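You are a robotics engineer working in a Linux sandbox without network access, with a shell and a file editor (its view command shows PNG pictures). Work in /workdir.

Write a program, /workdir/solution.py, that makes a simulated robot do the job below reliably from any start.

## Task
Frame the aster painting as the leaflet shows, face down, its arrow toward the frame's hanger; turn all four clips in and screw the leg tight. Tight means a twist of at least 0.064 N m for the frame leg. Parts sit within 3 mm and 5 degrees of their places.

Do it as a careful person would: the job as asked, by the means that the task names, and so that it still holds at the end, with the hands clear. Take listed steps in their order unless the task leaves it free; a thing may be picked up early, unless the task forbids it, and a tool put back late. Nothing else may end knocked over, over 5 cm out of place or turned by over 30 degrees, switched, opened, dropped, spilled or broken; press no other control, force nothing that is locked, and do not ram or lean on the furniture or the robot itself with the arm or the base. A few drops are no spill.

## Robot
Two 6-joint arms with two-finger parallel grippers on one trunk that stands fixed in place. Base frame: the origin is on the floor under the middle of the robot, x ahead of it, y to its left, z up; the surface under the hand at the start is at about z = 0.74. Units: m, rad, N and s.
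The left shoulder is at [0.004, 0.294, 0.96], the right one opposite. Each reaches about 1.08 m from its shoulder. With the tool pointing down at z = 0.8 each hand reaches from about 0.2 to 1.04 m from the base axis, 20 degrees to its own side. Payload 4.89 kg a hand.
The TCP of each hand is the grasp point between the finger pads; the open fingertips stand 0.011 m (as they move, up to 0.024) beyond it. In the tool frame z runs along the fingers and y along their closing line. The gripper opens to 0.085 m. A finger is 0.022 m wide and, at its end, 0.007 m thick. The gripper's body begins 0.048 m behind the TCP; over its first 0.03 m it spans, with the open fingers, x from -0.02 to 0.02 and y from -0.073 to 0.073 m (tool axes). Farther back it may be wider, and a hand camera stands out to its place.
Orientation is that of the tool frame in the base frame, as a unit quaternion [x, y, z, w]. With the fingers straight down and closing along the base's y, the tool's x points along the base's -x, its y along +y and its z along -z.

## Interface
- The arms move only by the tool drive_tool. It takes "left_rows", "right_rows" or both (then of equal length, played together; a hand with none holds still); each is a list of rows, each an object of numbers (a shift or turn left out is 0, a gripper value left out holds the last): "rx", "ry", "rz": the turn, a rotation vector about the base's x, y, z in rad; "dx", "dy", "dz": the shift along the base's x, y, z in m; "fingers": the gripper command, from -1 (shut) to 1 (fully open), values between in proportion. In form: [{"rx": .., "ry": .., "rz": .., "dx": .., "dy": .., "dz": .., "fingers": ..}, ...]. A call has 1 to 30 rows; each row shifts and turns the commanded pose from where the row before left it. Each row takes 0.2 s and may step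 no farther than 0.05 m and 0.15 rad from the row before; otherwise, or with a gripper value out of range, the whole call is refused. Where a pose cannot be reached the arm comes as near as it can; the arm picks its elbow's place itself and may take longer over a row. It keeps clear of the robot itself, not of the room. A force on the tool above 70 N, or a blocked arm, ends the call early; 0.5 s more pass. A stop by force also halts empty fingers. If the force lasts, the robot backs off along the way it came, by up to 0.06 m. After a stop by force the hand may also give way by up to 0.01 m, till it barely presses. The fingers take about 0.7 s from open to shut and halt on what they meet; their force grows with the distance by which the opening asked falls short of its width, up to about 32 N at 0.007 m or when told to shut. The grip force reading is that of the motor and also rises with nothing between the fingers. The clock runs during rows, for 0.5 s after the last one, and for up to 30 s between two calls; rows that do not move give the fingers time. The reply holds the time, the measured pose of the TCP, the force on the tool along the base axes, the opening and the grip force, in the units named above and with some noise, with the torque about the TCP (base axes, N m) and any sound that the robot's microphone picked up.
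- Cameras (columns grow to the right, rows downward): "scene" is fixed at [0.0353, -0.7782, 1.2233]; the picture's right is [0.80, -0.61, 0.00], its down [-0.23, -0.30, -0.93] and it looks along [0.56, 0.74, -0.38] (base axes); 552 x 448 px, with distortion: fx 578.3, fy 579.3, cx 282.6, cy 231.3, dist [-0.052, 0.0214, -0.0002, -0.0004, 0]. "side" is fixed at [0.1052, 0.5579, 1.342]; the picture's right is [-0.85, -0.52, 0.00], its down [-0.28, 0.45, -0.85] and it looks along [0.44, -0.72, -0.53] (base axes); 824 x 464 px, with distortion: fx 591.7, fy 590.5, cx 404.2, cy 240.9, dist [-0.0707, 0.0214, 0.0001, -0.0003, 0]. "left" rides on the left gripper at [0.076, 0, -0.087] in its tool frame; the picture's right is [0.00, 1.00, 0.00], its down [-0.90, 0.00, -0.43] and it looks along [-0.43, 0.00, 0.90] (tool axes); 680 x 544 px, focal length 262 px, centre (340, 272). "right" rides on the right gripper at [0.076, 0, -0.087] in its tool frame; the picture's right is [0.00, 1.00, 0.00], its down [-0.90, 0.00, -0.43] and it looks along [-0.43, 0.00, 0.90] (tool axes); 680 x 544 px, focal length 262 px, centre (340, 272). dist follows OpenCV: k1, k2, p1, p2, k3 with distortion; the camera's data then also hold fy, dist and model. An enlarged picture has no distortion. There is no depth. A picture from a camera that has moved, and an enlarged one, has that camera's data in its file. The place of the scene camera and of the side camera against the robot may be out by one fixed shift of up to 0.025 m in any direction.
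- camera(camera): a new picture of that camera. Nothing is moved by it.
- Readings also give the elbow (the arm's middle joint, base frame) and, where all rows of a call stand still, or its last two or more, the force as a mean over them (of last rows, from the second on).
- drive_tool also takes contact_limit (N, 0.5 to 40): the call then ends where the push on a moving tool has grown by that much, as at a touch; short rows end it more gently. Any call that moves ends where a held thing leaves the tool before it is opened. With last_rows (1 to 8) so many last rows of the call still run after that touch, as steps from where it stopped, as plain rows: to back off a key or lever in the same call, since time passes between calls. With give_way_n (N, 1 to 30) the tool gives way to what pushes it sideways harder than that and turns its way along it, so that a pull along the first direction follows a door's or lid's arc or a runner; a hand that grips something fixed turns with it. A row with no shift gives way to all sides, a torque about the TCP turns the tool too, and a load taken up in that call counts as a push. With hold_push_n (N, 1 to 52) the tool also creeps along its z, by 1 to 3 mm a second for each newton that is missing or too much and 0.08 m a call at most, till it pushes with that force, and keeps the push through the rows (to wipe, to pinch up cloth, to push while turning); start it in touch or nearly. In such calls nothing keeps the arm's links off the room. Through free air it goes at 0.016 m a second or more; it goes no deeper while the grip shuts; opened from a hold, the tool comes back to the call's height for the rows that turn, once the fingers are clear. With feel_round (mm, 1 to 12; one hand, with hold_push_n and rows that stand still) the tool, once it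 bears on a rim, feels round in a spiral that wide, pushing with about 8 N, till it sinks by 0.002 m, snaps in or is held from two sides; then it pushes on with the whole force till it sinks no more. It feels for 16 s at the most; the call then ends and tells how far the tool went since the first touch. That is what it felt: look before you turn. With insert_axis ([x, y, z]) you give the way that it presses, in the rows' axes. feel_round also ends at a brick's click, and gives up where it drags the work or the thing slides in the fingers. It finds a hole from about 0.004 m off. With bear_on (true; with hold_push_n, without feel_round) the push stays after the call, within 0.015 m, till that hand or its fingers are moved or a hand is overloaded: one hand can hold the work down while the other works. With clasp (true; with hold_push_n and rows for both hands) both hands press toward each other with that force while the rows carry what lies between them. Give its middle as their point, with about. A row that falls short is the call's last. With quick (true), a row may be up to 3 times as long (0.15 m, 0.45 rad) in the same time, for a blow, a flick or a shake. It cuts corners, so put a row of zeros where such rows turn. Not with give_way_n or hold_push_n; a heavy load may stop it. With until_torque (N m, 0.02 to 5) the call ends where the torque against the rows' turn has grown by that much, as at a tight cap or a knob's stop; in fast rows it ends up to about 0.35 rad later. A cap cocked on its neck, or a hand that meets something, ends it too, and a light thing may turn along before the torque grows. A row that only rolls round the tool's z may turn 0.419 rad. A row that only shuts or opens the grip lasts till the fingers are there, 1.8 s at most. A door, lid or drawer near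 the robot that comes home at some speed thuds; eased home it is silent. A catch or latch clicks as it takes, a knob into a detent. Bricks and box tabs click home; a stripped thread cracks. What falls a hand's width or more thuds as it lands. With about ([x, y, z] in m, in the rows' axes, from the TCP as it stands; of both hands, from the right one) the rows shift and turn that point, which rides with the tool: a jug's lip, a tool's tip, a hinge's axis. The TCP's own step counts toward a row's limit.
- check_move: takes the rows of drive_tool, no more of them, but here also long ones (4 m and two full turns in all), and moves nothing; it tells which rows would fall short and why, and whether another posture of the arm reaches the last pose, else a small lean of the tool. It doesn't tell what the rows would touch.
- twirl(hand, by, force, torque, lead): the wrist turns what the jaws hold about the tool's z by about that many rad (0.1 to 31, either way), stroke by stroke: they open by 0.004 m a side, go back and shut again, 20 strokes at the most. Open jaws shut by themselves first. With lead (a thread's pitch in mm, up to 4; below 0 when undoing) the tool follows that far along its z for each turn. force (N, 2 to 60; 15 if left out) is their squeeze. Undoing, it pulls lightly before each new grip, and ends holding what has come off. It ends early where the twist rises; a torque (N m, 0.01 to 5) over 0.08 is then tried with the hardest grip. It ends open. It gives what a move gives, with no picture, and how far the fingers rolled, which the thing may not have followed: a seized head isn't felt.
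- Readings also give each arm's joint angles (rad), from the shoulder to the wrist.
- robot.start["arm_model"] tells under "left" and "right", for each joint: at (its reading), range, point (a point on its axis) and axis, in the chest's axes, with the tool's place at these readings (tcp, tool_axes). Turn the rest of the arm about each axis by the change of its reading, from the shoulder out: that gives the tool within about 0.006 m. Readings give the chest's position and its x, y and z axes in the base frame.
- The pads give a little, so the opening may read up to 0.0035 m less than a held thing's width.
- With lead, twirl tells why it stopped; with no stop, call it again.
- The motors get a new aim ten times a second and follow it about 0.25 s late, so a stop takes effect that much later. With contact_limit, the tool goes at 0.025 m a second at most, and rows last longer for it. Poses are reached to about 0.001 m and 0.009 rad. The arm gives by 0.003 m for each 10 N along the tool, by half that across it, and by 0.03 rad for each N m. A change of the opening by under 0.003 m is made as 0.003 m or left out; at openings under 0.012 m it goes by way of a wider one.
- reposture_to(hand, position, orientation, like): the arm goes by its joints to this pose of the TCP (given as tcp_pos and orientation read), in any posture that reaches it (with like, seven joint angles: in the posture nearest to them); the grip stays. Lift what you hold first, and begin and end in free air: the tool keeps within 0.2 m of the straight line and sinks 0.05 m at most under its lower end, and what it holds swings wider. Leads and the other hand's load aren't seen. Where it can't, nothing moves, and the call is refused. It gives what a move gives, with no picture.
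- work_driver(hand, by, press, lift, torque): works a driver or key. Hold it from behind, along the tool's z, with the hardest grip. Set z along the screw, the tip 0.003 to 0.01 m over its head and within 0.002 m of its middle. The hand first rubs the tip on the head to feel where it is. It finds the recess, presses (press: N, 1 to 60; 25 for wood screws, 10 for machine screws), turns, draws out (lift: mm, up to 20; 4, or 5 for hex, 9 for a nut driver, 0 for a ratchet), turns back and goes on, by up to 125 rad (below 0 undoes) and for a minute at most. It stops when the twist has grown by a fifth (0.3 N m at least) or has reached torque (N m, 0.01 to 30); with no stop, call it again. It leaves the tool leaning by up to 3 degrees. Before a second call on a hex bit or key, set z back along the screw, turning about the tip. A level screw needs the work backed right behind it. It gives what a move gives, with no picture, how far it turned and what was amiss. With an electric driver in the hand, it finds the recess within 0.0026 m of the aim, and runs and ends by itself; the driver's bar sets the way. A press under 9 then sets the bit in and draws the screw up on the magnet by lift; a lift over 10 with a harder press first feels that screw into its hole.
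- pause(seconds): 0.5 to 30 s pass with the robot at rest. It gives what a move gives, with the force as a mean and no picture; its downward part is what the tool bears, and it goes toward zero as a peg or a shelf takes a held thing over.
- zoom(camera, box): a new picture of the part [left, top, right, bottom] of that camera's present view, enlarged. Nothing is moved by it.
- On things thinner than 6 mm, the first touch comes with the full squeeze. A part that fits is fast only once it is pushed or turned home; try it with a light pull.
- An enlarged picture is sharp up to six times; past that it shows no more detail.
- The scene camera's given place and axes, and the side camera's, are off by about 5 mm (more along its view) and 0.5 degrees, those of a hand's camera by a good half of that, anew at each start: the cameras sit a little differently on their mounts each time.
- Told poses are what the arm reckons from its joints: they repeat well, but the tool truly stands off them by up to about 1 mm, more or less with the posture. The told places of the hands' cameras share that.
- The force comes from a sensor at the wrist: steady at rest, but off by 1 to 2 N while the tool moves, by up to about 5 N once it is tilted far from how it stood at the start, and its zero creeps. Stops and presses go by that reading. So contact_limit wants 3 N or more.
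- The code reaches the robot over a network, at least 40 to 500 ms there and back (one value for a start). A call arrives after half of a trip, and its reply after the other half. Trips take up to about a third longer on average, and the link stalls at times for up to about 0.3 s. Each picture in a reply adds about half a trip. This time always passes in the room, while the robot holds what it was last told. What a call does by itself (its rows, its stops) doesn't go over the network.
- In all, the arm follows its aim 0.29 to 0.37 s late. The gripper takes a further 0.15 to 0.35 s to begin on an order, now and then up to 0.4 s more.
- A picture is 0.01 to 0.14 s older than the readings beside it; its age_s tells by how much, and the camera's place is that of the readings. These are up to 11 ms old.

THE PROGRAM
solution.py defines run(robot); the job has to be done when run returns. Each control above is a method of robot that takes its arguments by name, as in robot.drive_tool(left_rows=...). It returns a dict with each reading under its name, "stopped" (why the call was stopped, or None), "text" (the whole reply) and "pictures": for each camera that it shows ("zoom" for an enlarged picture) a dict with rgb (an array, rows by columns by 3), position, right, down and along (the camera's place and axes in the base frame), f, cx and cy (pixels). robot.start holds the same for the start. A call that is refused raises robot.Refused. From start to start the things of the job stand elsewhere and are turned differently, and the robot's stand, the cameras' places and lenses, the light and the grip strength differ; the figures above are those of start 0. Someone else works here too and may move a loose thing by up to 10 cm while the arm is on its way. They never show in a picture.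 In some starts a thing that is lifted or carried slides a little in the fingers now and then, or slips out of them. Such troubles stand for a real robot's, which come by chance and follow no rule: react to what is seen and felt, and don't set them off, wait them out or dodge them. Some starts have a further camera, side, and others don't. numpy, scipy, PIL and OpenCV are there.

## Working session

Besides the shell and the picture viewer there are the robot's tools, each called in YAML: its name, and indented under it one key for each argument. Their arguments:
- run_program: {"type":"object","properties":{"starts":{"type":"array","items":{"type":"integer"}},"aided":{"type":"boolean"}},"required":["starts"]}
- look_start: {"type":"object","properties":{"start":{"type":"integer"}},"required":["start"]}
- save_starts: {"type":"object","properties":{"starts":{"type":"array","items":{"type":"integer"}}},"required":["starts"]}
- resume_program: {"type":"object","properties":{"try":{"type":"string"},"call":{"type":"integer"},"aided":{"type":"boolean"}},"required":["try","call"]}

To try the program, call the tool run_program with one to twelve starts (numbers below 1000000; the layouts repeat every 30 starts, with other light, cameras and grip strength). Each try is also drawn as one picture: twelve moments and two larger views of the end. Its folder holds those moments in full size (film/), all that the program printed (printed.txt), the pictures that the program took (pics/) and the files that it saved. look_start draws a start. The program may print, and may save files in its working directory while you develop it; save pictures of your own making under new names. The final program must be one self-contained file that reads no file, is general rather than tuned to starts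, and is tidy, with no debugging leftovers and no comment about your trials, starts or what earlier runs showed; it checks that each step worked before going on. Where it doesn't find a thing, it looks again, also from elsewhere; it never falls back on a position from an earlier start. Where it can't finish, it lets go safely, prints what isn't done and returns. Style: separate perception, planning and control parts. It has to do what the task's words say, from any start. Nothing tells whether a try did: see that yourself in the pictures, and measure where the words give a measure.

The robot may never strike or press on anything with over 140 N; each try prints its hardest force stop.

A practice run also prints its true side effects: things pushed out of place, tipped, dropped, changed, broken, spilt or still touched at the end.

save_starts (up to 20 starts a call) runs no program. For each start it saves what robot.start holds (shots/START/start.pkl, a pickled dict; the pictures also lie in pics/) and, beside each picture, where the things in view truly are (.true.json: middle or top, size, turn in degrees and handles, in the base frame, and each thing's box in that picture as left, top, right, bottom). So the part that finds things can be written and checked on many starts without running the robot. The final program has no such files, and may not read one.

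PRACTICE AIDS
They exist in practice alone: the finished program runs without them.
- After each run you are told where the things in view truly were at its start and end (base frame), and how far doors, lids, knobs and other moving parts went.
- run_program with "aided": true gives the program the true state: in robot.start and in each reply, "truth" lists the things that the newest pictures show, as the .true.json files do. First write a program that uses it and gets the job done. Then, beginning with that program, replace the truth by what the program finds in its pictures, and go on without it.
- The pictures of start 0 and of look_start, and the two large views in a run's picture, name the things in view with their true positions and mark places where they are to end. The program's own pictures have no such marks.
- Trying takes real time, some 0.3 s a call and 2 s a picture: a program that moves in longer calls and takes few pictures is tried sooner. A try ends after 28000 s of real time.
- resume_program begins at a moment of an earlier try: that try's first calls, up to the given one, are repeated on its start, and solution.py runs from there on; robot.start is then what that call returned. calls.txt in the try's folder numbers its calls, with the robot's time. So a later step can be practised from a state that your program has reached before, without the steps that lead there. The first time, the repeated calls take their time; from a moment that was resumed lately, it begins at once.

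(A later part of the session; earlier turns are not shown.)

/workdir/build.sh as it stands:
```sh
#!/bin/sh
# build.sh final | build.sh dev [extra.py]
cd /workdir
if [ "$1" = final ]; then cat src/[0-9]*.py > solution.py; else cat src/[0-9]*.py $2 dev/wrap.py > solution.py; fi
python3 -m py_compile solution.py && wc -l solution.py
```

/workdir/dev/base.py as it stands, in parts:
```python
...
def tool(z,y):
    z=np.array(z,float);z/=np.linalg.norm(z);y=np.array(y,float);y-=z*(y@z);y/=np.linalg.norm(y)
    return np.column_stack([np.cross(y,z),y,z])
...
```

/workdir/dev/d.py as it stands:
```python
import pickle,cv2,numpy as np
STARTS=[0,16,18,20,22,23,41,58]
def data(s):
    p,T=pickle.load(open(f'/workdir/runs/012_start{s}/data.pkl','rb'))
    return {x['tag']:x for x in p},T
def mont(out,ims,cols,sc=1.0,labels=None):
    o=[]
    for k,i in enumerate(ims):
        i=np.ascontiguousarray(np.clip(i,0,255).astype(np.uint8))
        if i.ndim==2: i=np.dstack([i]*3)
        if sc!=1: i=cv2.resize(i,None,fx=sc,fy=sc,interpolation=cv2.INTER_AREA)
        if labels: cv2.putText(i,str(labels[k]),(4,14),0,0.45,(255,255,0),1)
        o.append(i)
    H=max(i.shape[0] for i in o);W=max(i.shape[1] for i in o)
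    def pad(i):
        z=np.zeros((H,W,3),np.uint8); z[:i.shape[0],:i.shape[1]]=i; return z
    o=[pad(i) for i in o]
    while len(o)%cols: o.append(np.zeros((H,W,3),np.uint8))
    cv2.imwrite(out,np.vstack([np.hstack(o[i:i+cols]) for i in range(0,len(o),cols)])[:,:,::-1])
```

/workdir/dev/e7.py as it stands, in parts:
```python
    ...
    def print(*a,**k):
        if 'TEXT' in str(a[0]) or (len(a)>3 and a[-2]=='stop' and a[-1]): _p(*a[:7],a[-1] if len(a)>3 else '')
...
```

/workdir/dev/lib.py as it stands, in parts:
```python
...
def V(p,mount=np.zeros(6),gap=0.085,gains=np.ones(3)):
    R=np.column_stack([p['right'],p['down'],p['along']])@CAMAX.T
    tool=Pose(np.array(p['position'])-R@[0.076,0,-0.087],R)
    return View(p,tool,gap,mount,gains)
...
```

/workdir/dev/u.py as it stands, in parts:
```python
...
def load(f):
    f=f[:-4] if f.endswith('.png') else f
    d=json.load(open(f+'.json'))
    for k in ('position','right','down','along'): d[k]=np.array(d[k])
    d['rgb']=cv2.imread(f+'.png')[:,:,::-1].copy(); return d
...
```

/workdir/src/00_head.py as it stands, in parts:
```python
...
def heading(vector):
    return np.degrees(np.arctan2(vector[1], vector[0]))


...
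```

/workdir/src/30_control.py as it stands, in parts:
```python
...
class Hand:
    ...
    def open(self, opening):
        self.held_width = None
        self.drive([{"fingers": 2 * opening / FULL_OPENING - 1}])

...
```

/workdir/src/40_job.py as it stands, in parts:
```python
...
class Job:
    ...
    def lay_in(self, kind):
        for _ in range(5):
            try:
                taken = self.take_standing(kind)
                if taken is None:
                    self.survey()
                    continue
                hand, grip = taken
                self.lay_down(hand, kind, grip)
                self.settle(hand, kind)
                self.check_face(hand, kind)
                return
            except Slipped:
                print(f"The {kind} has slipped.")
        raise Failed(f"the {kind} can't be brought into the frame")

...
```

View /workdir/runs/033_start441/film.png

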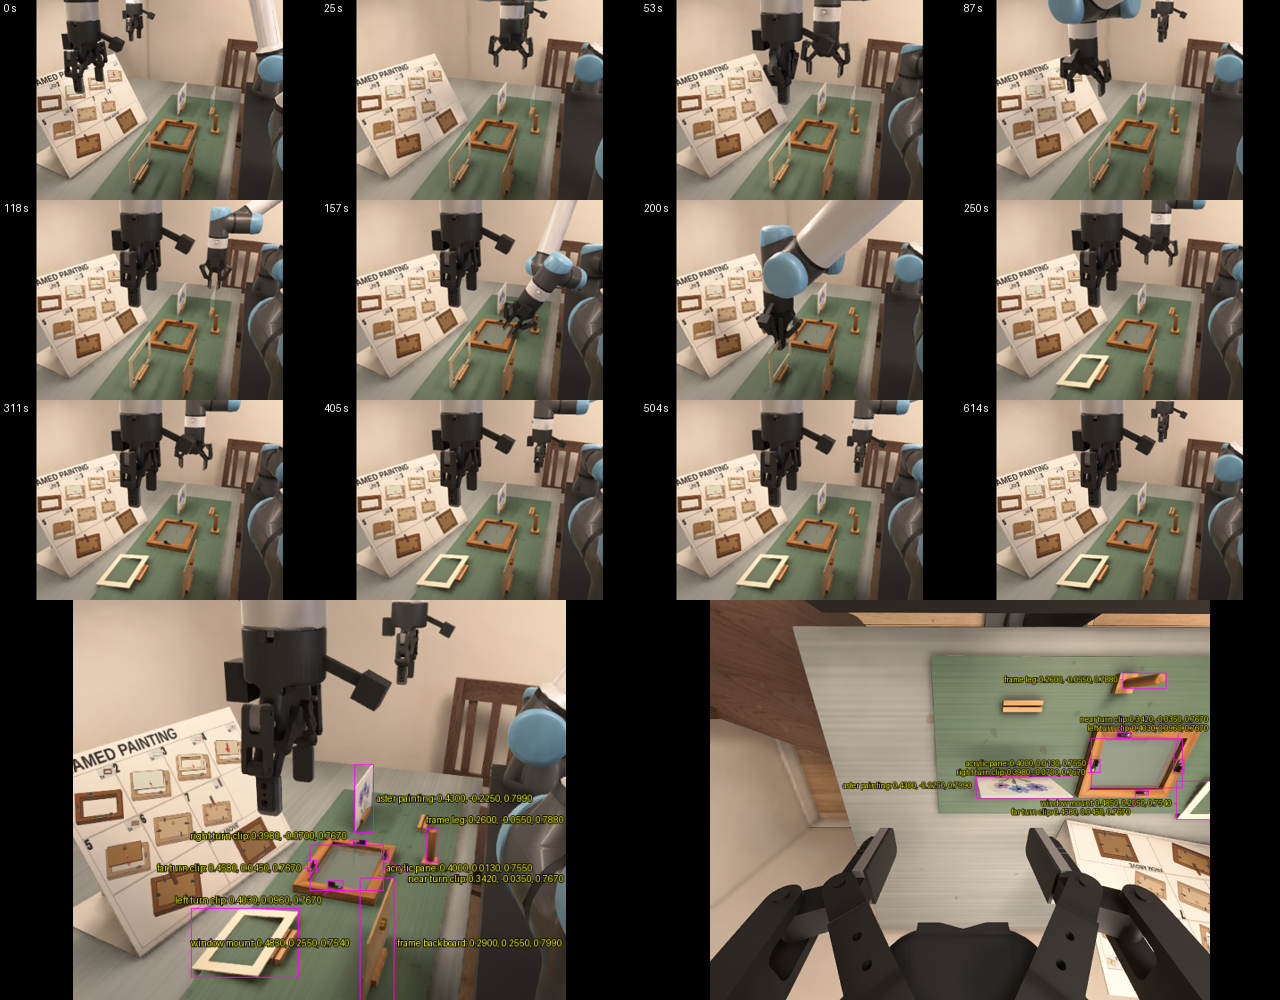

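View /workdir/runs/033_start479/film.png

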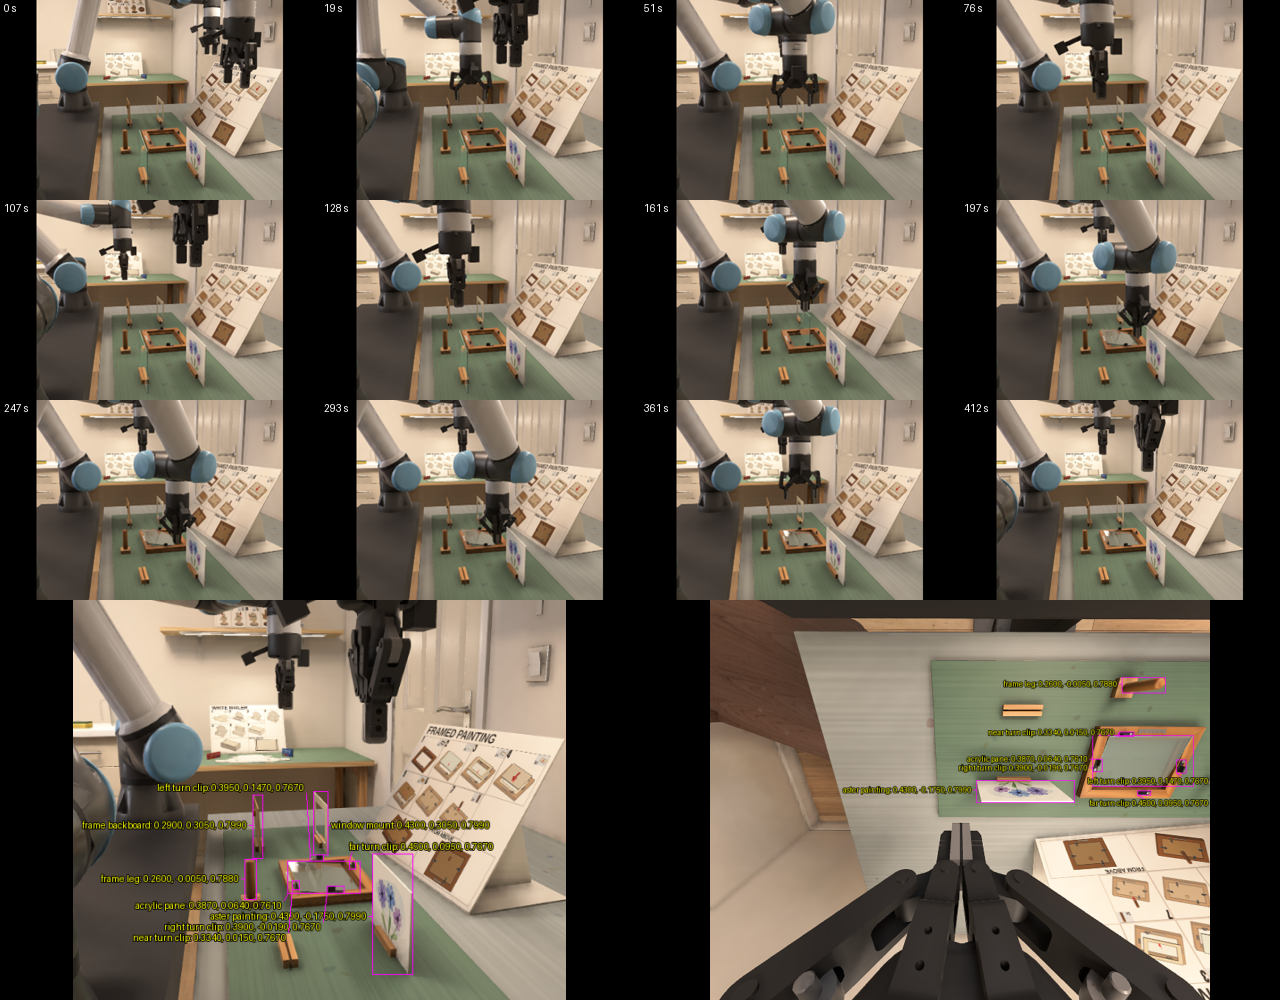

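```bash
cd /workdir && cp solution.py tmp/solution_033.py
./build.sh dev
```

```text
1440 solution.py
```

run_program:
  starts: [441,479]
  aided: true

```text
start 441: the program ran to its end; ended at 695 s after 286 calls; force stops 0; side effects: none; picture: runs/034_start441/film.png
truly, at the start (base frame, m): acrylic pane middle [0.295, -0.225, 0.799], turned -90.0 degrees; window mount middle [0.43, 0.255, 0.799], turned -90.0 degrees; aster painting middle [0.43, -0.225, 0.799], turned -90.0 degrees; frame backboard middle [0.291, 0.255, 0.799], turned -90.0 degrees; frame leg middle [0.26, -0.055, 0.788], turned -90.0 degrees; picture frame leaflet middle [0.674, 0.105, 0.873], turned -101.0 degrees; left turn clip middle [0.402, 0.098, 0.767], turned to 0.0 degrees (shut 0.0, open 90.0); far turn clip middle [0.458, 0.047, 0.767], turned to 0.0 degrees (shut 0.0, open 90.0); picture frame middle [0.4, 0.015, 0.757], turned -90.0 degrees; picture frame drawing board middle [0.37, 0.015, 0.75], turned -90.0 degrees
truly, at the end (base frame, m): acrylic pane middle [0.399, 0.014, 0.755], turned -90.0 degrees; window mount middle [0.398, 0.015, 0.757], turned -90.0 degrees; aster painting middle [0.399, 0.015, 0.759], turned -90.0 degrees; frame backboard middle [0.399, 0.015, 0.764], turned -90.0 degrees; frame leg middle [0.425, 0.015, 0.797], turned -91.0 degrees; left turn clip middle [0.391, 0.087, 0.767], turned to 90.1 degrees (shut 0.0, open 90.0); right turn clip middle [0.407, -0.058, 0.767], turned to 89.9 degrees (shut 0.0, open 90.0); near turn clip middle [0.351, -0.023, 0.767], turned to 89.7 degrees (shut 0.0, open 90.0); far turn clip middle [0.446, 0.057, 0.767], turned to 90.2 degrees (shut 0.0, open 90.0)
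truly, parts that move: left turn clip turns from 0 (shut) to 90 (open) degrees: 0 at the start, 0 to 90.1 on the way, 90.1 at the end; far turn clip turns from 0 (shut) to 90 (open) degrees: 0 at the start, 0 to 90.2 on the way, 90.2 at the end; near turn clip turns from 0 (shut) to 90 (open) degrees: 0 at the start, 0 to 89.7 on the way, 89.7 at the end; right turn clip turns from 0 (shut) to 90 (open) degrees: 0 at the start, 0 to 90 on the way, 89.9 at the end
The leg has taken a twist of 0.12 N m.
The painting is framed, the clips are turned in and the leg is tight.

start 479: the program ran to its end; ended at 689 s after 251 calls; force stops 0; side effects: none; picture: runs/034_start479/film.png
truly, at the start (base frame, m): acrylic pane middle [0.295, -0.175, 0.799], turned -90.0 degrees; window mount middle [0.43, 0.305, 0.799], turned -90.0 degrees; aster painting middle [0.43, -0.175, 0.799], turned -90.0 degrees; frame backboard middle [0.291, 0.305, 0.799], turned -90.0 degrees; frame leg middle [0.26, -0.005, 0.788], turned -90.0 degrees; right turn clip middle [0.398, -0.018, 0.767], turned to 0.0 degrees (shut 0.0, open 90.0); picture frame leaflet middle [0.656, 0.12, 0.873], turned -84.0 degrees; light switch rocker middle [0.986, 0.4, 1.143], turned to 7.0 degrees (shut -7.0, open 7.0); near turn clip middle [0.342, 0.017, 0.767], turned to 0.0 degrees (shut 0.0, open 90.0); far turn clip middle [0.458, 0.097, 0.767], turned to 0.0 degrees (shut 0.0, open 90.0); picture frame middle [0.4, 0.065, 0.757], turned -90.0 degrees; picture frame drawing board middle [0.37, 0.065, 0.75], turned -90.0 degrees; left turn clip middle [0.402, 0.148, 0.767], turned to 0.0 degrees (shut 0.0, open 90.0)
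truly, at the end (base frame, m): acrylic pane middle [0.4, 0.065, 0.755], turned -91.0 degrees; window mount middle [0.399, 0.066, 0.757], turned -91.0 degrees; aster painting middle [0.399, 0.065, 0.759], turned -91.0 degrees; frame backboard middle [0.4, 0.066, 0.764], turned -91.0 degrees; frame leg middle [0.426, 0.065, 0.797], turned -91.0 degrees; left turn clip middle [0.393, 0.138, 0.767], turned to 90.4 degrees (shut 0.0, open 90.0); right turn clip middle [0.406, -0.007, 0.767], turned to 89.5 degrees (shut 0.0, open 90.0); near turn clip middle [0.352, 0.028, 0.767], turned to 89.9 degrees (shut 0.0, open 90.0); far turn clip middle [0.448, 0.107, 0.767], turned to 90.4 degrees (shut 0.0, open 90.0)
truly, parts that move: right turn clip turns from 0 (shut) to 90 (open) degrees: 0 at the start, 0 to 89.5 on the way, 89.5 at the end; light switch rocker turns from -7 (shut) to 7 (open) degrees: 7 at the start, 7 to 7 on the way, 7 at the end; near turn clip turns from 0 (shut) to 90 (open) degrees: 0 at the start, 0 to 89.9 on the way, 89.9 at the end; far turn clip turns from 0 (shut) to 90 (open) degrees: 0 at the start, 0 to 90.4 on the way, 90.4 at the end; left turn clip turns from 0 (shut) to 90 (open) degrees: 0 at the start, 0 to 90.4 on the way, 90.4 at the end
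The leg has taken a twist of 0.12 N m.
The painting is framed, the clips are turned in and the leg is tight.
```

```bash
cd /workdir && F="s/ M\[[^]]*\]//; s/stopped in row.*changed.*/TOUCH/; s/lay_in>//; s/take_standing/ts/; s/<genexpr>>//; s/ q7 [-0-9.]*//; s/lay_down>stand_in_frame/sif/"; sed -E "$F" runs/034_start441/log.txt | awk '/^(7[0-9]|[89][0-9]|1[0-6][0-9]) /{p=1} /^170 /{exit} p' | grep -v -E "T (picture frame leaflet|.*clip|light)" | cut -c1-150 | sed -n '1,135p'
```

```text
70 sif drive r t142 p[400.9  16.  854.7] F[-0.8, -0.3, 0.1] gap 2.2/31
71 sif>frame_is_there camer
      T acrylic pane [0.401, 0.016, 0.808] -122.0 90
    = fit_wooden_top P([400.8  15.9 764.3] x[ 1.    -0.004  0.   ] z[0. 0. 1.])
72 sif drive r t145 p[400.3  15.7 854.3] F[0.6, -1.0, -0.4] gap 2.2/31
73 sif drive r t147 p[401.2  13.4 855.3] F[0.0, 0.7, 0.2] gap 2.2/32
74 sif>frame_is_there camer
      T acrylic pane [0.401, 0.014, 0.809] -90.0 90
    = fit_wooden_top P([400.4  15.2 764.3] x[ 1.    -0.005  0.   ] z[0. 0. 1.])
75 lay_down drive r t150 p[402.   14.  839.6] F[-0.3, -0.5, 0.9] gap 2.2/31
76 lay_down drive r t152 p[402.7  14.6 839.5] F[-0.2, -0.7, 1.1] gap 20.2/0
77 lay_down drive r t158 p[339.8  13.9 796.3] F[0.4, -0.9, 0.9] gap 20.2/0
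78 lay_down drive r t159 p[339.6  13.7 836. ] F[0.4, -0.6, 0.9] gap 20.2/0
79 settle>view_frame>see_frame>go_over drive r t161 p[400.5  61.2 897.5] F[-0.4, -0.6, 0.5] gap 85.3/0
80 settle>view_frame>see_frame camer
      T acrylic pane [0.4, 0.014, 0.755] -90.0 0
    = fit_wooden_top P([401.   15.5 764.3] x[ 1.    -0.005  0.   ] z[0. 0. 1.])
81 settle>excess drive r t164 p[437.7  73.5 805.1] F[0.5, 0.3, 0.6] gap 0.0/29
82 settle>excess drive r t169 p[437.9  74.  779.7] F[0.1, -0.6, 1.2] gap 0.0/28 || TOUCH
83 settle>excess drive r t170 p[437.9  73.2 779.9] F[-0.2, -0.6, 1.1] gap 0.0/28 || TOUCH
84 settle>excess drive r t172 p[437.9  73.2 779.9] F[-0.5, -0.4, 1.4] gap 0.0/28 || TOUCH
    = height 0.7562
85 settle>excess drive r t174 p[364.  -42.2 805. ] F[0.2, -0.3, 0.5] gap 0.0/29
86 settle>excess drive r t178 p[364.5 -42.2 779.9] F[0.9, -0.3, 1.5] gap 0.0/28 || TOUCH
87 settle>excess drive r t180 p[364.5 -42.2 779.9] F[0.6, -0.7, 1.6] gap 0.0/28 || TOUCH
    = height 0.7562
88 ts>hand_for>take_turn>park drive r t184 p[ 371.  -336.4 1048.5] F[0.4, -0.1, 0.1] gap 0.0/29
89 ts>measure_stand drive l t188 p[433.4 180.  933.7] F[0.1, -0.2, 0.0] gap 85.0/0
90 ts>measure_stand camer
    = fit_wooden_top P([430.  255.7 760.9] x[ 1.    -0.001  0.   ] z[0. 0. 1.])
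91 ts>inspect drive l t192 p[417.  255.7 954.5] F[0.8, -0.6, -0.1] gap 85.0/0
92 ts>inspect camer
    = fit_standing P([430.4 236.9 799.9] x[ 0.009 -0.     1.   ] z[-1.     0.001  0.009])
    = read_face [None, None]
93 ts>inspect drive l t196 p[509.5 198.9 964.1] F[0.2, 0.6, 0.2] gap 85.0/0
94 ts>inspect camer
    = fit_standing P([429.7 272.9 799.9] x[-0.007  0.     1.   ] z[ 1.    -0.001  0.007])
    = read_face [pane, P([429.7 272.9 799.9] x[-0.007  0.     1.   ] z[ 1.    -0.001  0.007])]
95 survey>take_turn>park drive l t200 p[ 371.   364.3 1048.4] F[0.8, -0.7, 0.0] gap 85.0/0
96 survey drive r t203 p[ 288.1 -225.8  971.6] F[0.7, -0.4, 0.2] gap 85.3/0
97 survey camer
98 survey drive r t207 p[ 363.1 -150.2  971.3] F[0.9, -0.7, 0.4] gap 85.3/0
99 survey camer
100 survey drive r t209 p[ 502.  -150.4  971.2] F[0.4, 0.3, 0.6] gap 85.3/0
101 survey camer
102 survey>take_turn>park drive r t213 p[ 371.5 -336.2 1047.7] F[0.4, -0.2, 0.0] gap 85.3/0
103 survey drive l t215 p[287.5 254.7 972.5] F[0.5, -0.1, 0.0] gap 85.0/0
104 survey camer
105 survey drive l t219 p[362.2 177.8 972.2] F[0.1, -0.4, -0.5] gap 85.0/0
106 survey camer
107 survey drive l t221 p[502.1 178.  971.2] F[-0.3, -0.5, 0.1] gap 85.0/0
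108 survey camer
    = find_stands [[P([ 295.5 -223.   760.9] x[ 0.999 -0.035  0.   ] z[0. 0. 1.]), P([430.5 255.5 760.9] x[0.999 0.035 0.   ] z[0. 0. 1.]), P([294.  2
109 survey>inspect drive l t228 p[417.  254.3 954.5] F[0.4, -1.1, 0.5] gap 85.0/0
110 survey>inspect camer
    = fit_standing P([429.6 253.1 799.9] x[-0.019 -0.001  1.   ] z[-0.999 -0.035 -0.019])
    = read_face [mount, P([429.6 253.1 799.9] x[-0.019 -0.001  1.   ] z[-0.999 -0.035 -0.019])]
111 survey>inspect drive l t231 p[280.2 255.4 954. ] F[1.2, -0.6, -0.2] gap 85.0/0
112 survey>inspect camer
    = fit_standing P([291.6 252.8 799.8] x[-0.048 -0.002  0.999] z[-0.998 -0.035 -0.048])
    = read_face [backboard, P([291.6 252.8 799.8] x[-0.048 -0.002  0.999] z[-0.998 -0.035 -0.048])]
113 survey>hand_for>take_turn>park drive l t234 p[ 371.8  364.3 1048.9] F[-0.3, -0.6, -0.6] gap 85.0/0
114 survey>inspect drive r t236 p[ 282.1 -222.5  954.2] F[0.0, -1.0, 0.4] gap 85.3/0
115 survey>inspect camer
    = fit_standing None
116 survey>inspect drive r t240 p[ 376.6 -170.4  964.5] F[0.1, -0.2, 0.7] gap 85.3/0
117 survey>inspect camer
    = fit_standing None
118 survey>inspect drive r t244 p[ 416.  -224.   953.7] F[-0.3, 0.2, 0.3] gap 85.3/0
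119 survey>inspect camer
    = fit_standing P([ 430.2 -226.6  799.9] x[-0.008 -0.     1.   ] z[-0.999 -0.035 -0.008])
    = read_face [painting, P([ 430.2 -226.6  799.9] x[ 0.008  0.    -1.   ] z[0.999 0.035 0.008])]
120 ts>hand_for>take_turn>park drive r t247 p[ 371.9 -336.1 1048.2] F[0.4, 0.7, 0.4] gap 85.3/0
121 ts>measure_stand drive l t250 p[432.5 178.7 933.4] F[0.7, 0.3, 0.1] gap 85.0/0
122 ts>measure_stand camer
    = fit_wooden_top P([430.4 255.4 760.9] x[ 1.    -0.002  0.   ] z[0. 0. 1.])
123 ts>inspect drive l t254 p[417.4 256.  953.9] F[0.8, -0.9, 0.0] gap 85.0/0
124 ts>inspect camer
    = fit_standing P([430.5 256.9 799.9] x[ 0.004 -0.     1.   ] z[-1.     0.002  0.004])
    = read_face [mount, P([430.5 256.9 799.9] x[ 0.004 -0.     1.   ] z[-1.     0.002  0.004])]
125 ts>pick drive l t259 p[430.6 257.  882.8] F[0.1, -1.0, 0.7] gap 24.1/0
126 ts>pick drive l t262 p[431.1 257.1 842.6] F[0.6, -0.5, 0.7] gap 24.1/0
127 ts>pick drive l t264 p[431.  257.1 842.6] F[0.2, -0.5, 0.5] gap 1.4/31
128 ts>pick drive l t265 p[430.5 256.9 862.3] F[0.3, -0.5, -0.1] gap 1.4/31
129 sif>see_frame>go_over>carry drive l t269 p[401.3  15.8 893. ] F[1.2, -0.3, 0.1] gap 1.4/30
130 sif>see_frame camer
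      T acrylic pane [0.401, 0.014, 0.755] -90.0 0
      T window mount [0.402, 0.015, 0.849] -58.0 90
    = fit_wooden_top P([400.2  14.5 764.9] x[ 1.    -0.002  0.   ] z[0. 0. 1.])
131 sif>go_over>carry drive l t271 p[400.7  14.6 891.8] F[0.5, -0.2, 0.1] gap 1.4/31
132 sif drive l t278 p[400.6  15.1 850.7] F[0.3, 0.0, 1.8] gap 1.4/30 || TOUCH
133 sif drive l t279 p[400.3  14.8 850.5] F[0.5, -0.6, 1.2] gap 1.4/31 || TOUCH
134 sif drive l t280 p[400.3  15.  852.3] F[0.3, -0.3, 0.2] gap 1.4/30
135 sif>frame_is_there camer
      T acrylic pane [0.4, 0.014, 0.755] -90.0 0
      T window mount [0.401, 0.014, 0.809] -58.0 90
      T picture frame [0.4, 0.014, 0.757] -90.0 0
    = fit_wooden_top P([400.3  14.5 764.9] x[ 1.    -0.001  0.   ] z[0. 0. 1.])
136 sif drive l t284 p[400.6  14.5 853.2] F[0.4, -0.8, 0.1] gap 1.4/31
137 sif drive l t286 p[400.3  12.  852.7] F[0.2, -0.1, -0.3] gap 1.4/31
138 sif>frame_is_there camer
      T acrylic pane [0.4, 0.011, 0.755] -90.0 0
      T window mount [0.4, 0.011, 0.809] -90.0 90
      T picture frame [0.4, 0.011, 0.757] -90.0 0
    = fit_wooden_top P([399.6  11.5 764.9] x[ 1.   -0.01  0.  ] z[0. 0. 1.])
139 lay_down drive l t289 p[403.6  12.9 839.5] F[0.9, 0.5, 0.0] gap 1.4/31
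140 lay_down drive l t290 p[403.6  12.9 839.5] F[0.9, -0.1, 0.1] gap 20.2/0
141 lay_down drive l t296 p[338.7  12.8 797.5] F[1.7, 0.1, -0.2] gap 20.2/0
142 lay_down drive l t297 p[338.1  13.4 836.8] F[1.3, 0.0, -0.2] gap 20.2/0
143 settle>view_frame>see_frame>go_over drive l t300 p[399.4 -34.4 897.9] F[-0.1, -0.8, 0.4] gap 85.0/0
144 settle>view_frame>see_frame camer
      T window mount [0.4, 0.011, 0.757] -90.0 0
    = fit_wooden_top P([399.7  10.7 764.9] x[ 1.    -0.009  0.   ] z[0. 0. 1.])
145 settle>excess drive l t303 p[435.9  67.7 807.1] F[0.3, -0.7, 0.9] gap 0.0/31
146 settle>excess drive l t308 p[436.6  67.3 782. ] F[0.1, -0.5, 1.1] gap 0.0/28 || TOUCH
147 settle>excess drive l t309 p[436.4  68.2 782.2] F[0.0, -0.6, 1.0] gap 0.0/28 || TOUCH
148 settle>excess drive l t310 p[436.5  68.  782.2] F[0.2, -0.6, 0.3] gap 0.0/28 || TOUCH
    = height 0.7585
149 settle>excess drive l t312 p[362.4 -47.2 807.5] F[0.4, -0.3, 0.3] gap 0.0/30
150 settle>excess drive l t317 p[362.9 -47.6 782.2] F[0.6, -0.6, 1.4] gap 0.0/28 || TOUCH
151 settle>excess drive l t318 p[362.8 -47.3 782.2] F[0.6, -0.8, 1.3] gap 0.0/28 || TOUCH
    = height 0.7585
152 ts>hand_for>take_turn>park drive l t323 p[ 372.1  364.6 1049.4] F[0.0, -0.4, -0.3] gap 0.0/30
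153 ts>measure_stand drive r t326 p[ 428.2 -148.8  934.1] F[0.3, 0.6, 0.6] gap 85.3/0
154 ts>measure_stand camer
      T window mount [0.4, 0.012, 0.757] -90.0 0
    = fit_wooden_top P([ 430.5 -224.1  760.9] x[ 1.    -0.004  0.   ] z[0. 0. 1.])
155 ts>inspect drive r t330 p[ 416.8 -224.5  954.6] F[-0.1, 0.7, -0.2] gap 85.3/0
156 ts>inspect camer
    = fit_standing P([ 430.9 -224.9  799.9] x[ 0.009 -0.     1.   ] z[-1.     0.004  0.009])
    = read_face [painting, P([ 430.9 -224.9  799.9] x[-0.009  0.    -1.   ] z[ 1.    -0.004 -0.009])]
157 ts>pick drive r t335 p[ 429.2 -224.2  881.6] F[0.2, -0.1, 0.9] gap 24.1/0
158 ts>pick drive r t336 p[ 431.1 -225.5  882.6] F[0.4, 0.0, 0.9] gap 24.1/0
159 ts>pick drive r t339 p[ 430.4 -224.7  843.1] F[-0.2, 0.3, 0.5] gap 24.1/0
160 ts>pick drive r t341 p[ 430.2 -223.9  843. ] F[-0.2, 0.6, 0.8] gap 2.2/31
```

```bash
cd /workdir && sed -n '66,135p' runs/033_start441/calls.txt | awk '{printf "%s:%s:%s  ", $1,$2,substr($4,1,3)}'; echo; echo; sed -n '66,125p' runs/033_start479/calls.txt | awk '{printf "%s:%s:%s  ", $1,$2,substr($4,1,3)}'; echo; ls runs/033_start479/pics | grep png | tr '\n' ' '
```

```text
66:129.3:dri  67:136.0:dri  68:137.8:dri  69:139.3:dri  70:140.9:dri  71:140.9:cam  72:144.4:dri  73:146.1:dri  74:146.2:cam  75:149.4:dri  76:150.8:dri  77:156.5:dri  78:157.9:dri  79:160.2:dri  80:160.3:cam  81:163.5:dri  82:167.9:dri  83:169.3:dri  84:171.5:dri  85:175.9:dri  86:177.2:dri  87:181.6:dri  88:185.3:dri  89:185.4:cam  90:189.4:dri  91:189.5:cam  92:194.2:dri  93:196.8:dri  94:198.3:dri  95:199.9:dri  96:201.4:dri  97:203.2:dri  98:203.3:cam  99:207.1:dri  100:207.2:cam  101:211.1:dri  102:211.2:cam  103:215.2:dri  104:218.3:dri  105:218.4:cam  106:222.2:dri  107:222.3:cam  108:224.5:dri  109:224.5:cam  110:228.3:dri  111:230.5:dri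  112:230.6:cam  113:234.4:dri  114:234.4:cam  115:236.7:dri  116:236.7:cam  117:244.0:dri  118:246.1:dri  119:246.2:cam  120:250.0:dri  121:250.1:cam  122:252.3:dri  123:252.3:cam  124:256.1:dri  125:258.3:dri  126:258.4:cam  127:262.2:dri  128:262.2:cam  129:264.5:dri  130:264.5:cam  131:271.9:dri  132:274.4:dri  133:274.5:cam  134:278.3:dri  135:278.4:cam  

66:146.3:dri  67:150.6:dri  68:152.4:dri  69:154.2:dri  70:154.5:cam  71:158.3:dri  72:160.3:dri  73:160.6:cam  74:164.2:dri  75:166.6:dri  76:172.6:dri  77:173.9:dri  78:175.3:dri  79:177.8:dri  80:178.1:cam  81:181.5:dri  82:186.3:dri  83:188.0:dri  84:190.4:dri  85:193.0:dri  86:194.7:dri  87:196.6:dri  88:201.3:dri  89:203.0:dri  90:205.4:dri  91:208.8:dri  92:210.5:dri  93:212.5:dri  94:215.2:dri  95:216.9:dri  96:219.7:dri  97:221.1:dri  98:223.5:dri  99:223.8:cam  100:227.3:dri  101:232.1:dri  102:233.8:dri  103:236.2:dri  104:238.7:dri  105:240.3:dri  106:242.3:dri  107:246.8:dri  108:248.6:dri  109:250.9:dri  110:254.3:dri  111:255.9:dri  112:257.9:dri  113:260.5:dri  114:262.2:dri  115:264.9:dri  116:266.3:dri  117:268.7:dri  118:269.0:cam  119:272.8:dri  120:277.6:dri  121:279.3:dri  122:281.7:dri  123:284.2:dri  124:285.9:dri  125:287.8:dri  
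000_left.png 000_right.png 000_scene.png 000_side.png 002_left.png 005_right.png 010_left.png 013_left.png 015_left.png 018_left.png 020_left.png 028_right.png 031_right.png 033_right.png 036_right.png 038_right.png 045_right.png 047_right.png 050_right.png 054_left.png 056_left.png 059_left.png 062_left.png 064_left.png 068_right.png 070_right.png 073_right.png 076_right.png 084_right.png 090_right.png 093_right.png 102_right.png 125_right.png 147_right.png 169_right.png 191_right.png 
```

```bash
cd /workdir/dev && cat > t30.py <<'E'
from lib import *
import glob
def im(r,n): return cv2.imread(glob.glob(f'/workdir/runs/{r}/pics/{n:03d}_*.png')[0])[:,:,::-1]
print(sorted(os.path.basename(f) for f in glob.glob('/workdir/runs/033_start441/pics/*.png'))[26:40])
r='033_start479'
ns=[84,90,93,102,125,191]
mont('/workdir/tmp/a.png',[im(r,n)[:420,60:620] for n in ns],3,0.85,ns)
E
python3 t30.py
```

```text
['073_right.png', '075_right.png', '083_right.png', '090_right.png', '094_right.png', '101_right.png', '112_left.png', '115_left.png', '123_left.png', '125_left.png', '128_left.png', '131_right.png', '134_right.png', '136_right.png']
```

View /workdir/tmp/a.png

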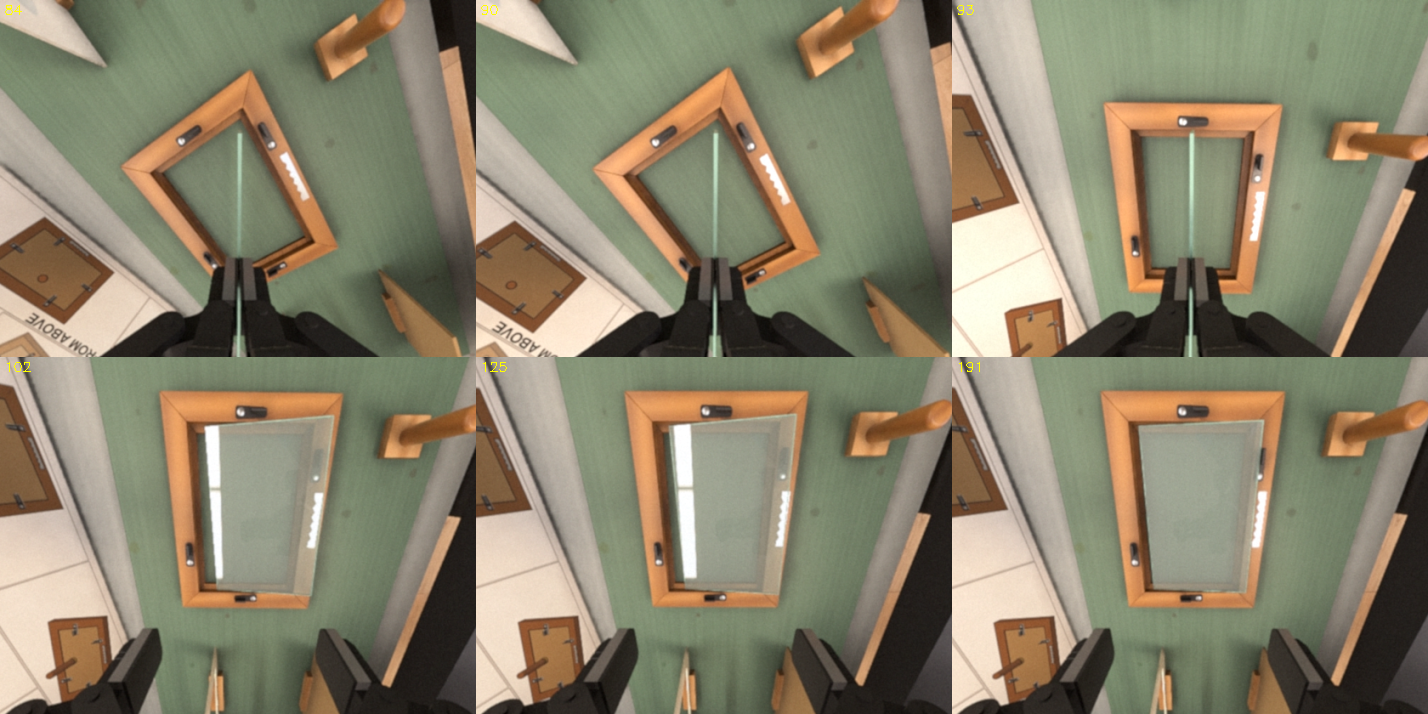

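```bash
cd /workdir && cat > dev/x_show.py <<'E'

def dev_run(robot):
    s = robot.start
    print('\n'.join(l for l in s['text'].split('\n') if not any(k in l for k in ('elbow', 'joint', 'chest', 'moment'))))
    for cam in ('side', 'scene', 'left', 'right'):
        try:
            rep = robot.camera(camera=cam)
        except robot.Refused:
            continue
        for t in rep.get('truth', []):
            if t['name'] in ('acrylic pane', 'window mount', 'picture frame'): print(cam, t['name'], t['centre'], t.get('yaw'), t.get('tilt'))
E
./build.sh dev dev/x_show.py
```

```text
1451 solution.py
```

resume_program:
  try: "033_start479"
  call: 76
  aided: true

```text
start 479: the program ran to its end; ended at 175 s after 4 calls; force stops 0; side effects: frame wood is still touched; frame glass is still touched; picture: runs/035_start479/film.png
truly, at the start (base frame, m): acrylic pane middle [0.295, -0.175, 0.799], turned -90.0 degrees; window mount middle [0.43, 0.305, 0.799], turned -90.0 degrees; aster painting middle [0.43, -0.175, 0.799], turned -90.0 degrees; frame backboard middle [0.291, 0.305, 0.799], turned -90.0 degrees; frame leg middle [0.26, -0.005, 0.788], turned -90.0 degrees; right turn clip middle [0.398, -0.018, 0.767], turned to 0.0 degrees (shut 0.0, open 90.0); picture frame leaflet middle [0.656, 0.12, 0.873], turned -84.0 degrees; light switch rocker middle [0.986, 0.4, 1.143], turned to 7.0 degrees (shut -7.0, open 7.0); near turn clip middle [0.342, 0.017, 0.767], turned to 0.0 degrees (shut 0.0, open 90.0); far turn clip middle [0.458, 0.097, 0.767], turned to 0.0 degrees (shut 0.0, open 90.0); picture frame middle [0.4, 0.065, 0.757], turned -90.0 degrees; picture frame drawing board middle [0.37, 0.065, 0.75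], turned -90.0 degrees; left turn clip middle [0.402, 0.148, 0.767], turned to 0.0 degrees (shut 0.0, open 90.0)
truly, at the end (base frame, m): acrylic pane middle [0.379, 0.064, 0.773], turned -90.0 degrees; window mount middle [0.43, 0.305, 0.799], turned -90.0 degrees; aster painting middle [0.43, -0.175, 0.799], turned -90.0 degrees; frame backboard middle [0.29, 0.305, 0.799], turned -90.0 degrees; frame leg middle [0.26, -0.005, 0.788], turned -90.0 degrees; near turn clip middle [0.335, 0.015, 0.767], turned to 0.0 degrees (shut 0.0, open 90.0); picture frame drawing board middle [0.37, 0.065, 0.75], turned -90.0 degrees; picture frame middle [0.393, 0.064, 0.757], turned -90.0 degrees; right turn clip middle [0.39, -0.019, 0.767], turned to 0.0 degrees (shut 0.0, open 90.0); left turn clip middle [0.396, 0.147, 0.767], turned to 0.0 degrees (shut 0.0, open 90.0); far turn clip middle [0.451, 0.095, 0.767], turned to 0.0 degrees (shut 0.0, open 90.0); picture frame leaflet middle [0.656, 0.12, 0.873], turned -84.0 degrees
truly, parts that move: right turn clip turns from 0 (shut) to 90 (open) degrees: 0 at the start, 0 to 0 on the way, 0 at the end; light switch rocker turns from -7 (shut) to 7 (open) degrees: 7 at the start, 7 to 7 on the way, 7 at the end; near turn clip turns from 0 (shut) to 90 (open) degrees: 0 at the start, 0 to 0 on the way, 0 at the end; far turn clip turns from 0 (shut) to 90 (open) degrees: 0 at the start, 0 to 0 on the way, 0 at the end; left turn clip turns from 0 (shut) to 90 (open) degrees: 0 at the start, 0 to 0 on the way, 0 at the end
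time_s: 172.6
left_tcp_pos: [0.3718, 0.414, 1.049]
left_orientation: [0.003, 1.0, 0.004, 0.004]
left_contact_force: [-0.9, -0.3, 0.3]
left_finger_gap: 0.0851
left_grasp_force: 0.1
right_tcp_pos: [0.344, 0.0626, 0.7916]
right_orientation: [-0.681, 0.683, -0.186, 0.186]
right_contact_force: [5.4, -0.9, 3.7]
right_finger_gap: 0.0249
right_grasp_force: 8.4
side acrylic pane [0.379, 0.064, 0.773] -90.0 20
side window mount [0.43, 0.305, 0.799] -90.0 90
side picture frame [0.393, 0.064, 0.757] -90.0 0
scene acrylic pane [0.379, 0.064, 0.773] -90.0 20
scene window mount [0.43, 0.305, 0.799] -90.0 90
scene picture frame [0.393, 0.064, 0.757] -90.0 0
left acrylic pane [0.379, 0.064, 0.773] -90.0 20
left window mount [0.43, 0.305, 0.799] -90.0 90
left picture frame [0.393, 0.064, 0.757] -90.0 0
right acrylic pane [0.379, 0.064, 0.773] -90.0 20
right window mount [0.43, 0.305, 0.799] -90.0 90
right picture frame [0.393, 0.064, 0.757] -90.0 0
```

resume_program:
  try: "033_start441"
  call: 96
  aided: true

```text
start 441: the program ran to its end; ended at 202 s after 4 calls; force stops 0; side effects: none; picture: runs/036_start441/film.png
truly, at the start (base frame, m): acrylic pane middle [0.295, -0.225, 0.799], turned -90.0 degrees; window mount middle [0.43, 0.255, 0.799], turned -90.0 degrees; aster painting middle [0.43, -0.225, 0.799], turned -90.0 degrees; frame backboard middle [0.291, 0.255, 0.799], turned -90.0 degrees; frame leg middle [0.26, -0.055, 0.788], turned -90.0 degrees; picture frame leaflet middle [0.674, 0.105, 0.873], turned -101.0 degrees; left turn clip middle [0.402, 0.098, 0.767], turned to 0.0 degrees (shut 0.0, open 90.0); far turn clip middle [0.458, 0.047, 0.767], turned to 0.0 degrees (shut 0.0, open 90.0); picture frame middle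 [0.4, 0.015, 0.757], turned -90.0 degrees; picture frame drawing board middle [0.37, 0.015, 0.75], turned -90.0 degrees
truly, at the end (base frame, m): acrylic pane middle [0.4, 0.013, 0.755], turned -90.0 degrees; window mount middle [0.485, 0.255, 0.754], turned -90.0 degrees; aster painting middle [0.43, -0.225, 0.799], turned -90.0 degrees; frame backboard middle [0.29, 0.255, 0.799], turned -90.0 degrees; frame leg middle [0.26, -0.055, 0.788], turned -90.0 degrees; left turn clip middle [0.403, 0.096, 0.767], turned to 0.0 degrees (shut 0.0, open 90.0); far turn clip middle [0.458, 0.045, 0.767], turned to 0.0 degrees (shut 0.0, open 90.0); picture frame middle [0.4, 0.013, 0.757], turned -90.0 degrees; picture frame drawing board middle [0.37, 0.015, 0.75], turned -90.0 degrees; picture frame leaflet middle [0.674, 0.105, 0.873], turned -101.0 degrees; near turn clip middle [0.342, -0.035, 0.767], turned to 0.0 degrees (shut 0.0, open 90.0); right turn clip middle [0.398, -0.07, 0.767], turned to 0.0 degrees (shut 0.0, open 90.0)
truly, parts that move: left turn clip turns from 0 (shut) to 90 (open) degrees: 0 at the start, 0 to 0 on the way, 0 at the end; far turn clip turns from 0 (shut) to 90 (open) degrees: 0 at the start, 0 to 0 on the way, 0 at the end; near turn clip turns from 0 (shut) to 90 (open) degrees: 0 at the start, 0 to 0 on the way, 0 at the end; right turn clip turns from 0 (shut) to 90 (open) degrees: 0 at the start, 0 to 0 on the way, 0 at the end
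time_s: 201.4
left_tcp_pos: [0.4222, 0.1965, 0.8926]
left_orientation: [0.659, 0.752, 0.003, -0.001]
left_contact_force: [0.5, 0.2, 0.1]
left_finger_gap: 0.0
left_grasp_force: 29.1
right_tcp_pos: [0.3715, -0.3353, 1.0482]
right_orientation: [-0.003, 1.0, 0.003, -0.002]
right_contact_force: [0.1, -0.2, 0.2]
right_finger_gap: 0.0
right_grasp_force: 22.9
stopped in row 5 (left hand): the held thing left the tool; the commanded pose is now the measured one
side acrylic pane [0.4, 0.013, 0.755] -90.0 0
side window mount [0.485, 0.255, 0.754] -90.0 172
side picture frame [0.4, 0.013, 0.757] -90.0 0
scene acrylic pane [0.4, 0.013, 0.755] -90.0 0
scene window mount [0.485, 0.255, 0.754] -90.0 172
scene picture frame [0.4, 0.013, 0.757] -90.0 0
left acrylic pane [0.4, 0.013, 0.755] -90.0 0
left window mount [0.485, 0.255, 0.754] -90.0 172
left picture frame [0.4, 0.013, 0.757] -90.0 0
right acrylic pane [0.4, 0.013, 0.755] -90.0 0
right window mount [0.485, 0.255, 0.754] -90.0 172
right picture frame [0.4, 0.013, 0.757] -90.0 0
```

```bash
cd /workdir && cat > dev/x_show.py <<'E'

def dev_run(robot):
    s = robot.start
    print('\n'.join(l for l in s['text'].split('\n') if not any(k in l for k in ('elbow', 'chest', 'left_'))))
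    rep = robot.camera(camera='right')
    for t in rep.get('truth', []):
        if t['name'] in ('acrylic pane', 'picture frame'): print(t['name'], t['centre'], t.get('yaw'), t.get('tilt'), t.get('foot_top_z'))
E
./build.sh dev dev/x_show.py; cd dev; python3 - <<'E'
from lib import *
for r,ns in (('033_start479',(84,90,93,102,125)),('034_start479',None),('033_start441',(83,90,94,101))):
    fs=sorted(glob.glob(f'/workdir/runs/{r}/pics/*_right.json'))
    for f in fs:
        n=int(os.path.basename(f)[:3])
        if (ns and n in ns) or (not ns and 80<n<104):
            j=json.load(open(f)); j['rgb']=np.zeros((4,4,3),np.uint8); v=V(j); print(r,n,v.tool.origin*1e3, heading(v.tool.x).round(1), v.tool.z)
E
sed -E "s/ M\[[^]]*\]//; s/stopped in row.*changed.*/TOUCH/; s/lay_in>//; s/<genexpr>>//; s/lay_down>stand_in_frame/sif/" ../runs/034_start479/log.txt | awk '/^6[3-9] /{p=1} /^81 /{exit} p' | cut -c1-130; grep -h "= height" ../runs/034_start479/log.txt | head -4
```

```text
1447 solution.py
033_start479 84 [401.73  63.8  892.3 ] -122.1 [-0.01  0.   -1.  ]
033_start479 90 [401.54  64.04 880.35] -122.1 [ 0.   -0.01 -1.  ]
033_start479 93 [401.95  61.55 880.5 ] -89.5 [ 0.    0.01 -1.  ]
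033_start479 102 [401.65 109.16 897.08] -89.7 [ 0. -0. -1.]
033_start479 125 [393.76 109.3  897.68] -90.2 [ 0.  0. -1.]
034_start479 85 [401.36  64.29 892.11] -122.2 [ 0.01 -0.   -1.  ]
034_start479 92 [401.42  64.21 851.15] -122.2 [ 0. -0. -1.]
034_start479 96 [402.23  61.94 851.95] -89.8 [ 0.    0.01 -1.  ]
034_start479 103 [401.98 109.67 897.24] -90.4 [-0.  0. -1.]
033_start441 83 [401.68  16.52 891.56] -122.2 [-0. -0. -1.]
033_start441 90 [401.45  16.75 851.16] -122.1 [-0. -0. -1.]
033_start441 94 [401.81  13.22 851.25] -89.6 [ 0.    0.01 -1.  ]
033_start441 101 [401.39  61.2  897.84] -90.0 [-0. -0. -1.]
63 take_standing>pick drive r t139 p[ 295.8 -175.7  862.3] F[-0.1, 0.0, -0.6] gap 2.1/14 q7 -1.2
64 sif>see_frame>go_over>carry drive r t144 p[401.9  63.9 891.6] F[-0.1, -0.6, -0.4] gap 2.1/14 q7 -0.3
65 sif>see_frame>go_over>carry drive r t145 p[400.3  64.7 892.5] F[0.0, -0.2, -0.7] gap 2.1/14 q7 -0.3
66 sif>see_frame camer
      T acrylic pane [0.401, 0.065, 0.849] -122.0 90
    = fit_wooden_top P([400.4  64.7 764.3] x[1.    0.001 0.   ] z[0. 0. 1.])
67 sif>go_over>carry drive r t148 p[400.5  64.7 892.1] F[-0.1, -0.2, -0.6] gap 2.1/15 q7 -0.3
68 sif drive r t155 p[400.7  64.6 846.9] F[-0.5, 0.2, -0.4] gap 2.1/14 q7 -0.3
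69 sif drive r t157 p[400.5  65.  842.1] F[-0.1, 0.1, 1.6] gap 2.1/14 q7 -0.3 || TOUCH
70 sif drive r t159 p[400.5  65.  842.1] F[0.0, 0.4, 1.2] gap 2.1/14 q7 -0.3 || TOUCH
71 sif drive r t160 p[400.6  64.6 851.2] F[-0.4, -0.3, -0.8] gap 2.1/14 q7 -0.3
72 sif>frame_is_there camer
      T acrylic pane [0.401, 0.065, 0.808] -122.0 90
    = fit_wooden_top P([400.6  64.7 764.3] x[1.    0.001 0.   ] z[0. 0. 1.])
73 sif drive r t164 p[400.3  64.7 850.9] F[-0.1, 0.4, -0.2] gap 2.1/14 q7 -0.8
74 sif drive r t166 p[401.3  62.5 852. ] F[-0.2, 1.3, -0.2] gap 2.1/14 q7 -0.8
75 sif>frame_is_there camer
      T acrylic pane [0.401, 0.064, 0.809] -90.0 90
      T far turn clip [0.458, 0.096, 0.767] 0.0
      T near turn clip [0.342, 0.016, 0.767] 0.0
      T right turn clip [0.397, -0.018, 0.767] 0.0
    = fit_wooden_top P([400.8  64.2 764.3] x[ 1. -0.  0.] z[0. 0. 1.])
76 lay_down drive r t170 p[403.8  62.7 836.6] F[-1.7, -0.9, -0.7] gap 2.1/14 q7 -0.8
77 lay_down drive r t172 p[403.8  62.7 836.6] F[-1.2, -0.3, -1.1] gap 19.9/0 q7 -0.8
78 lay_down drive r t178 p[340.4  63.8 795.9] F[-0.8, -0.1, -1.5] gap 19.9/0 q7 -0.6
79 lay_down drive r t179 p[340.3  63.9 836.3] F[-1.0, -0.2, -1.8] gap 19.9/0 q7 -0.7
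80 settle>view_frame>see_frame>go_over drive r t182 p[400.9 110.1 897.4] F[-0.3, 0.0, 0.2] gap 84.7/0 q7 -0.8
    = height 0.7486
    = height 0.7483
    = height 0.7563
    = height 0.7562
```

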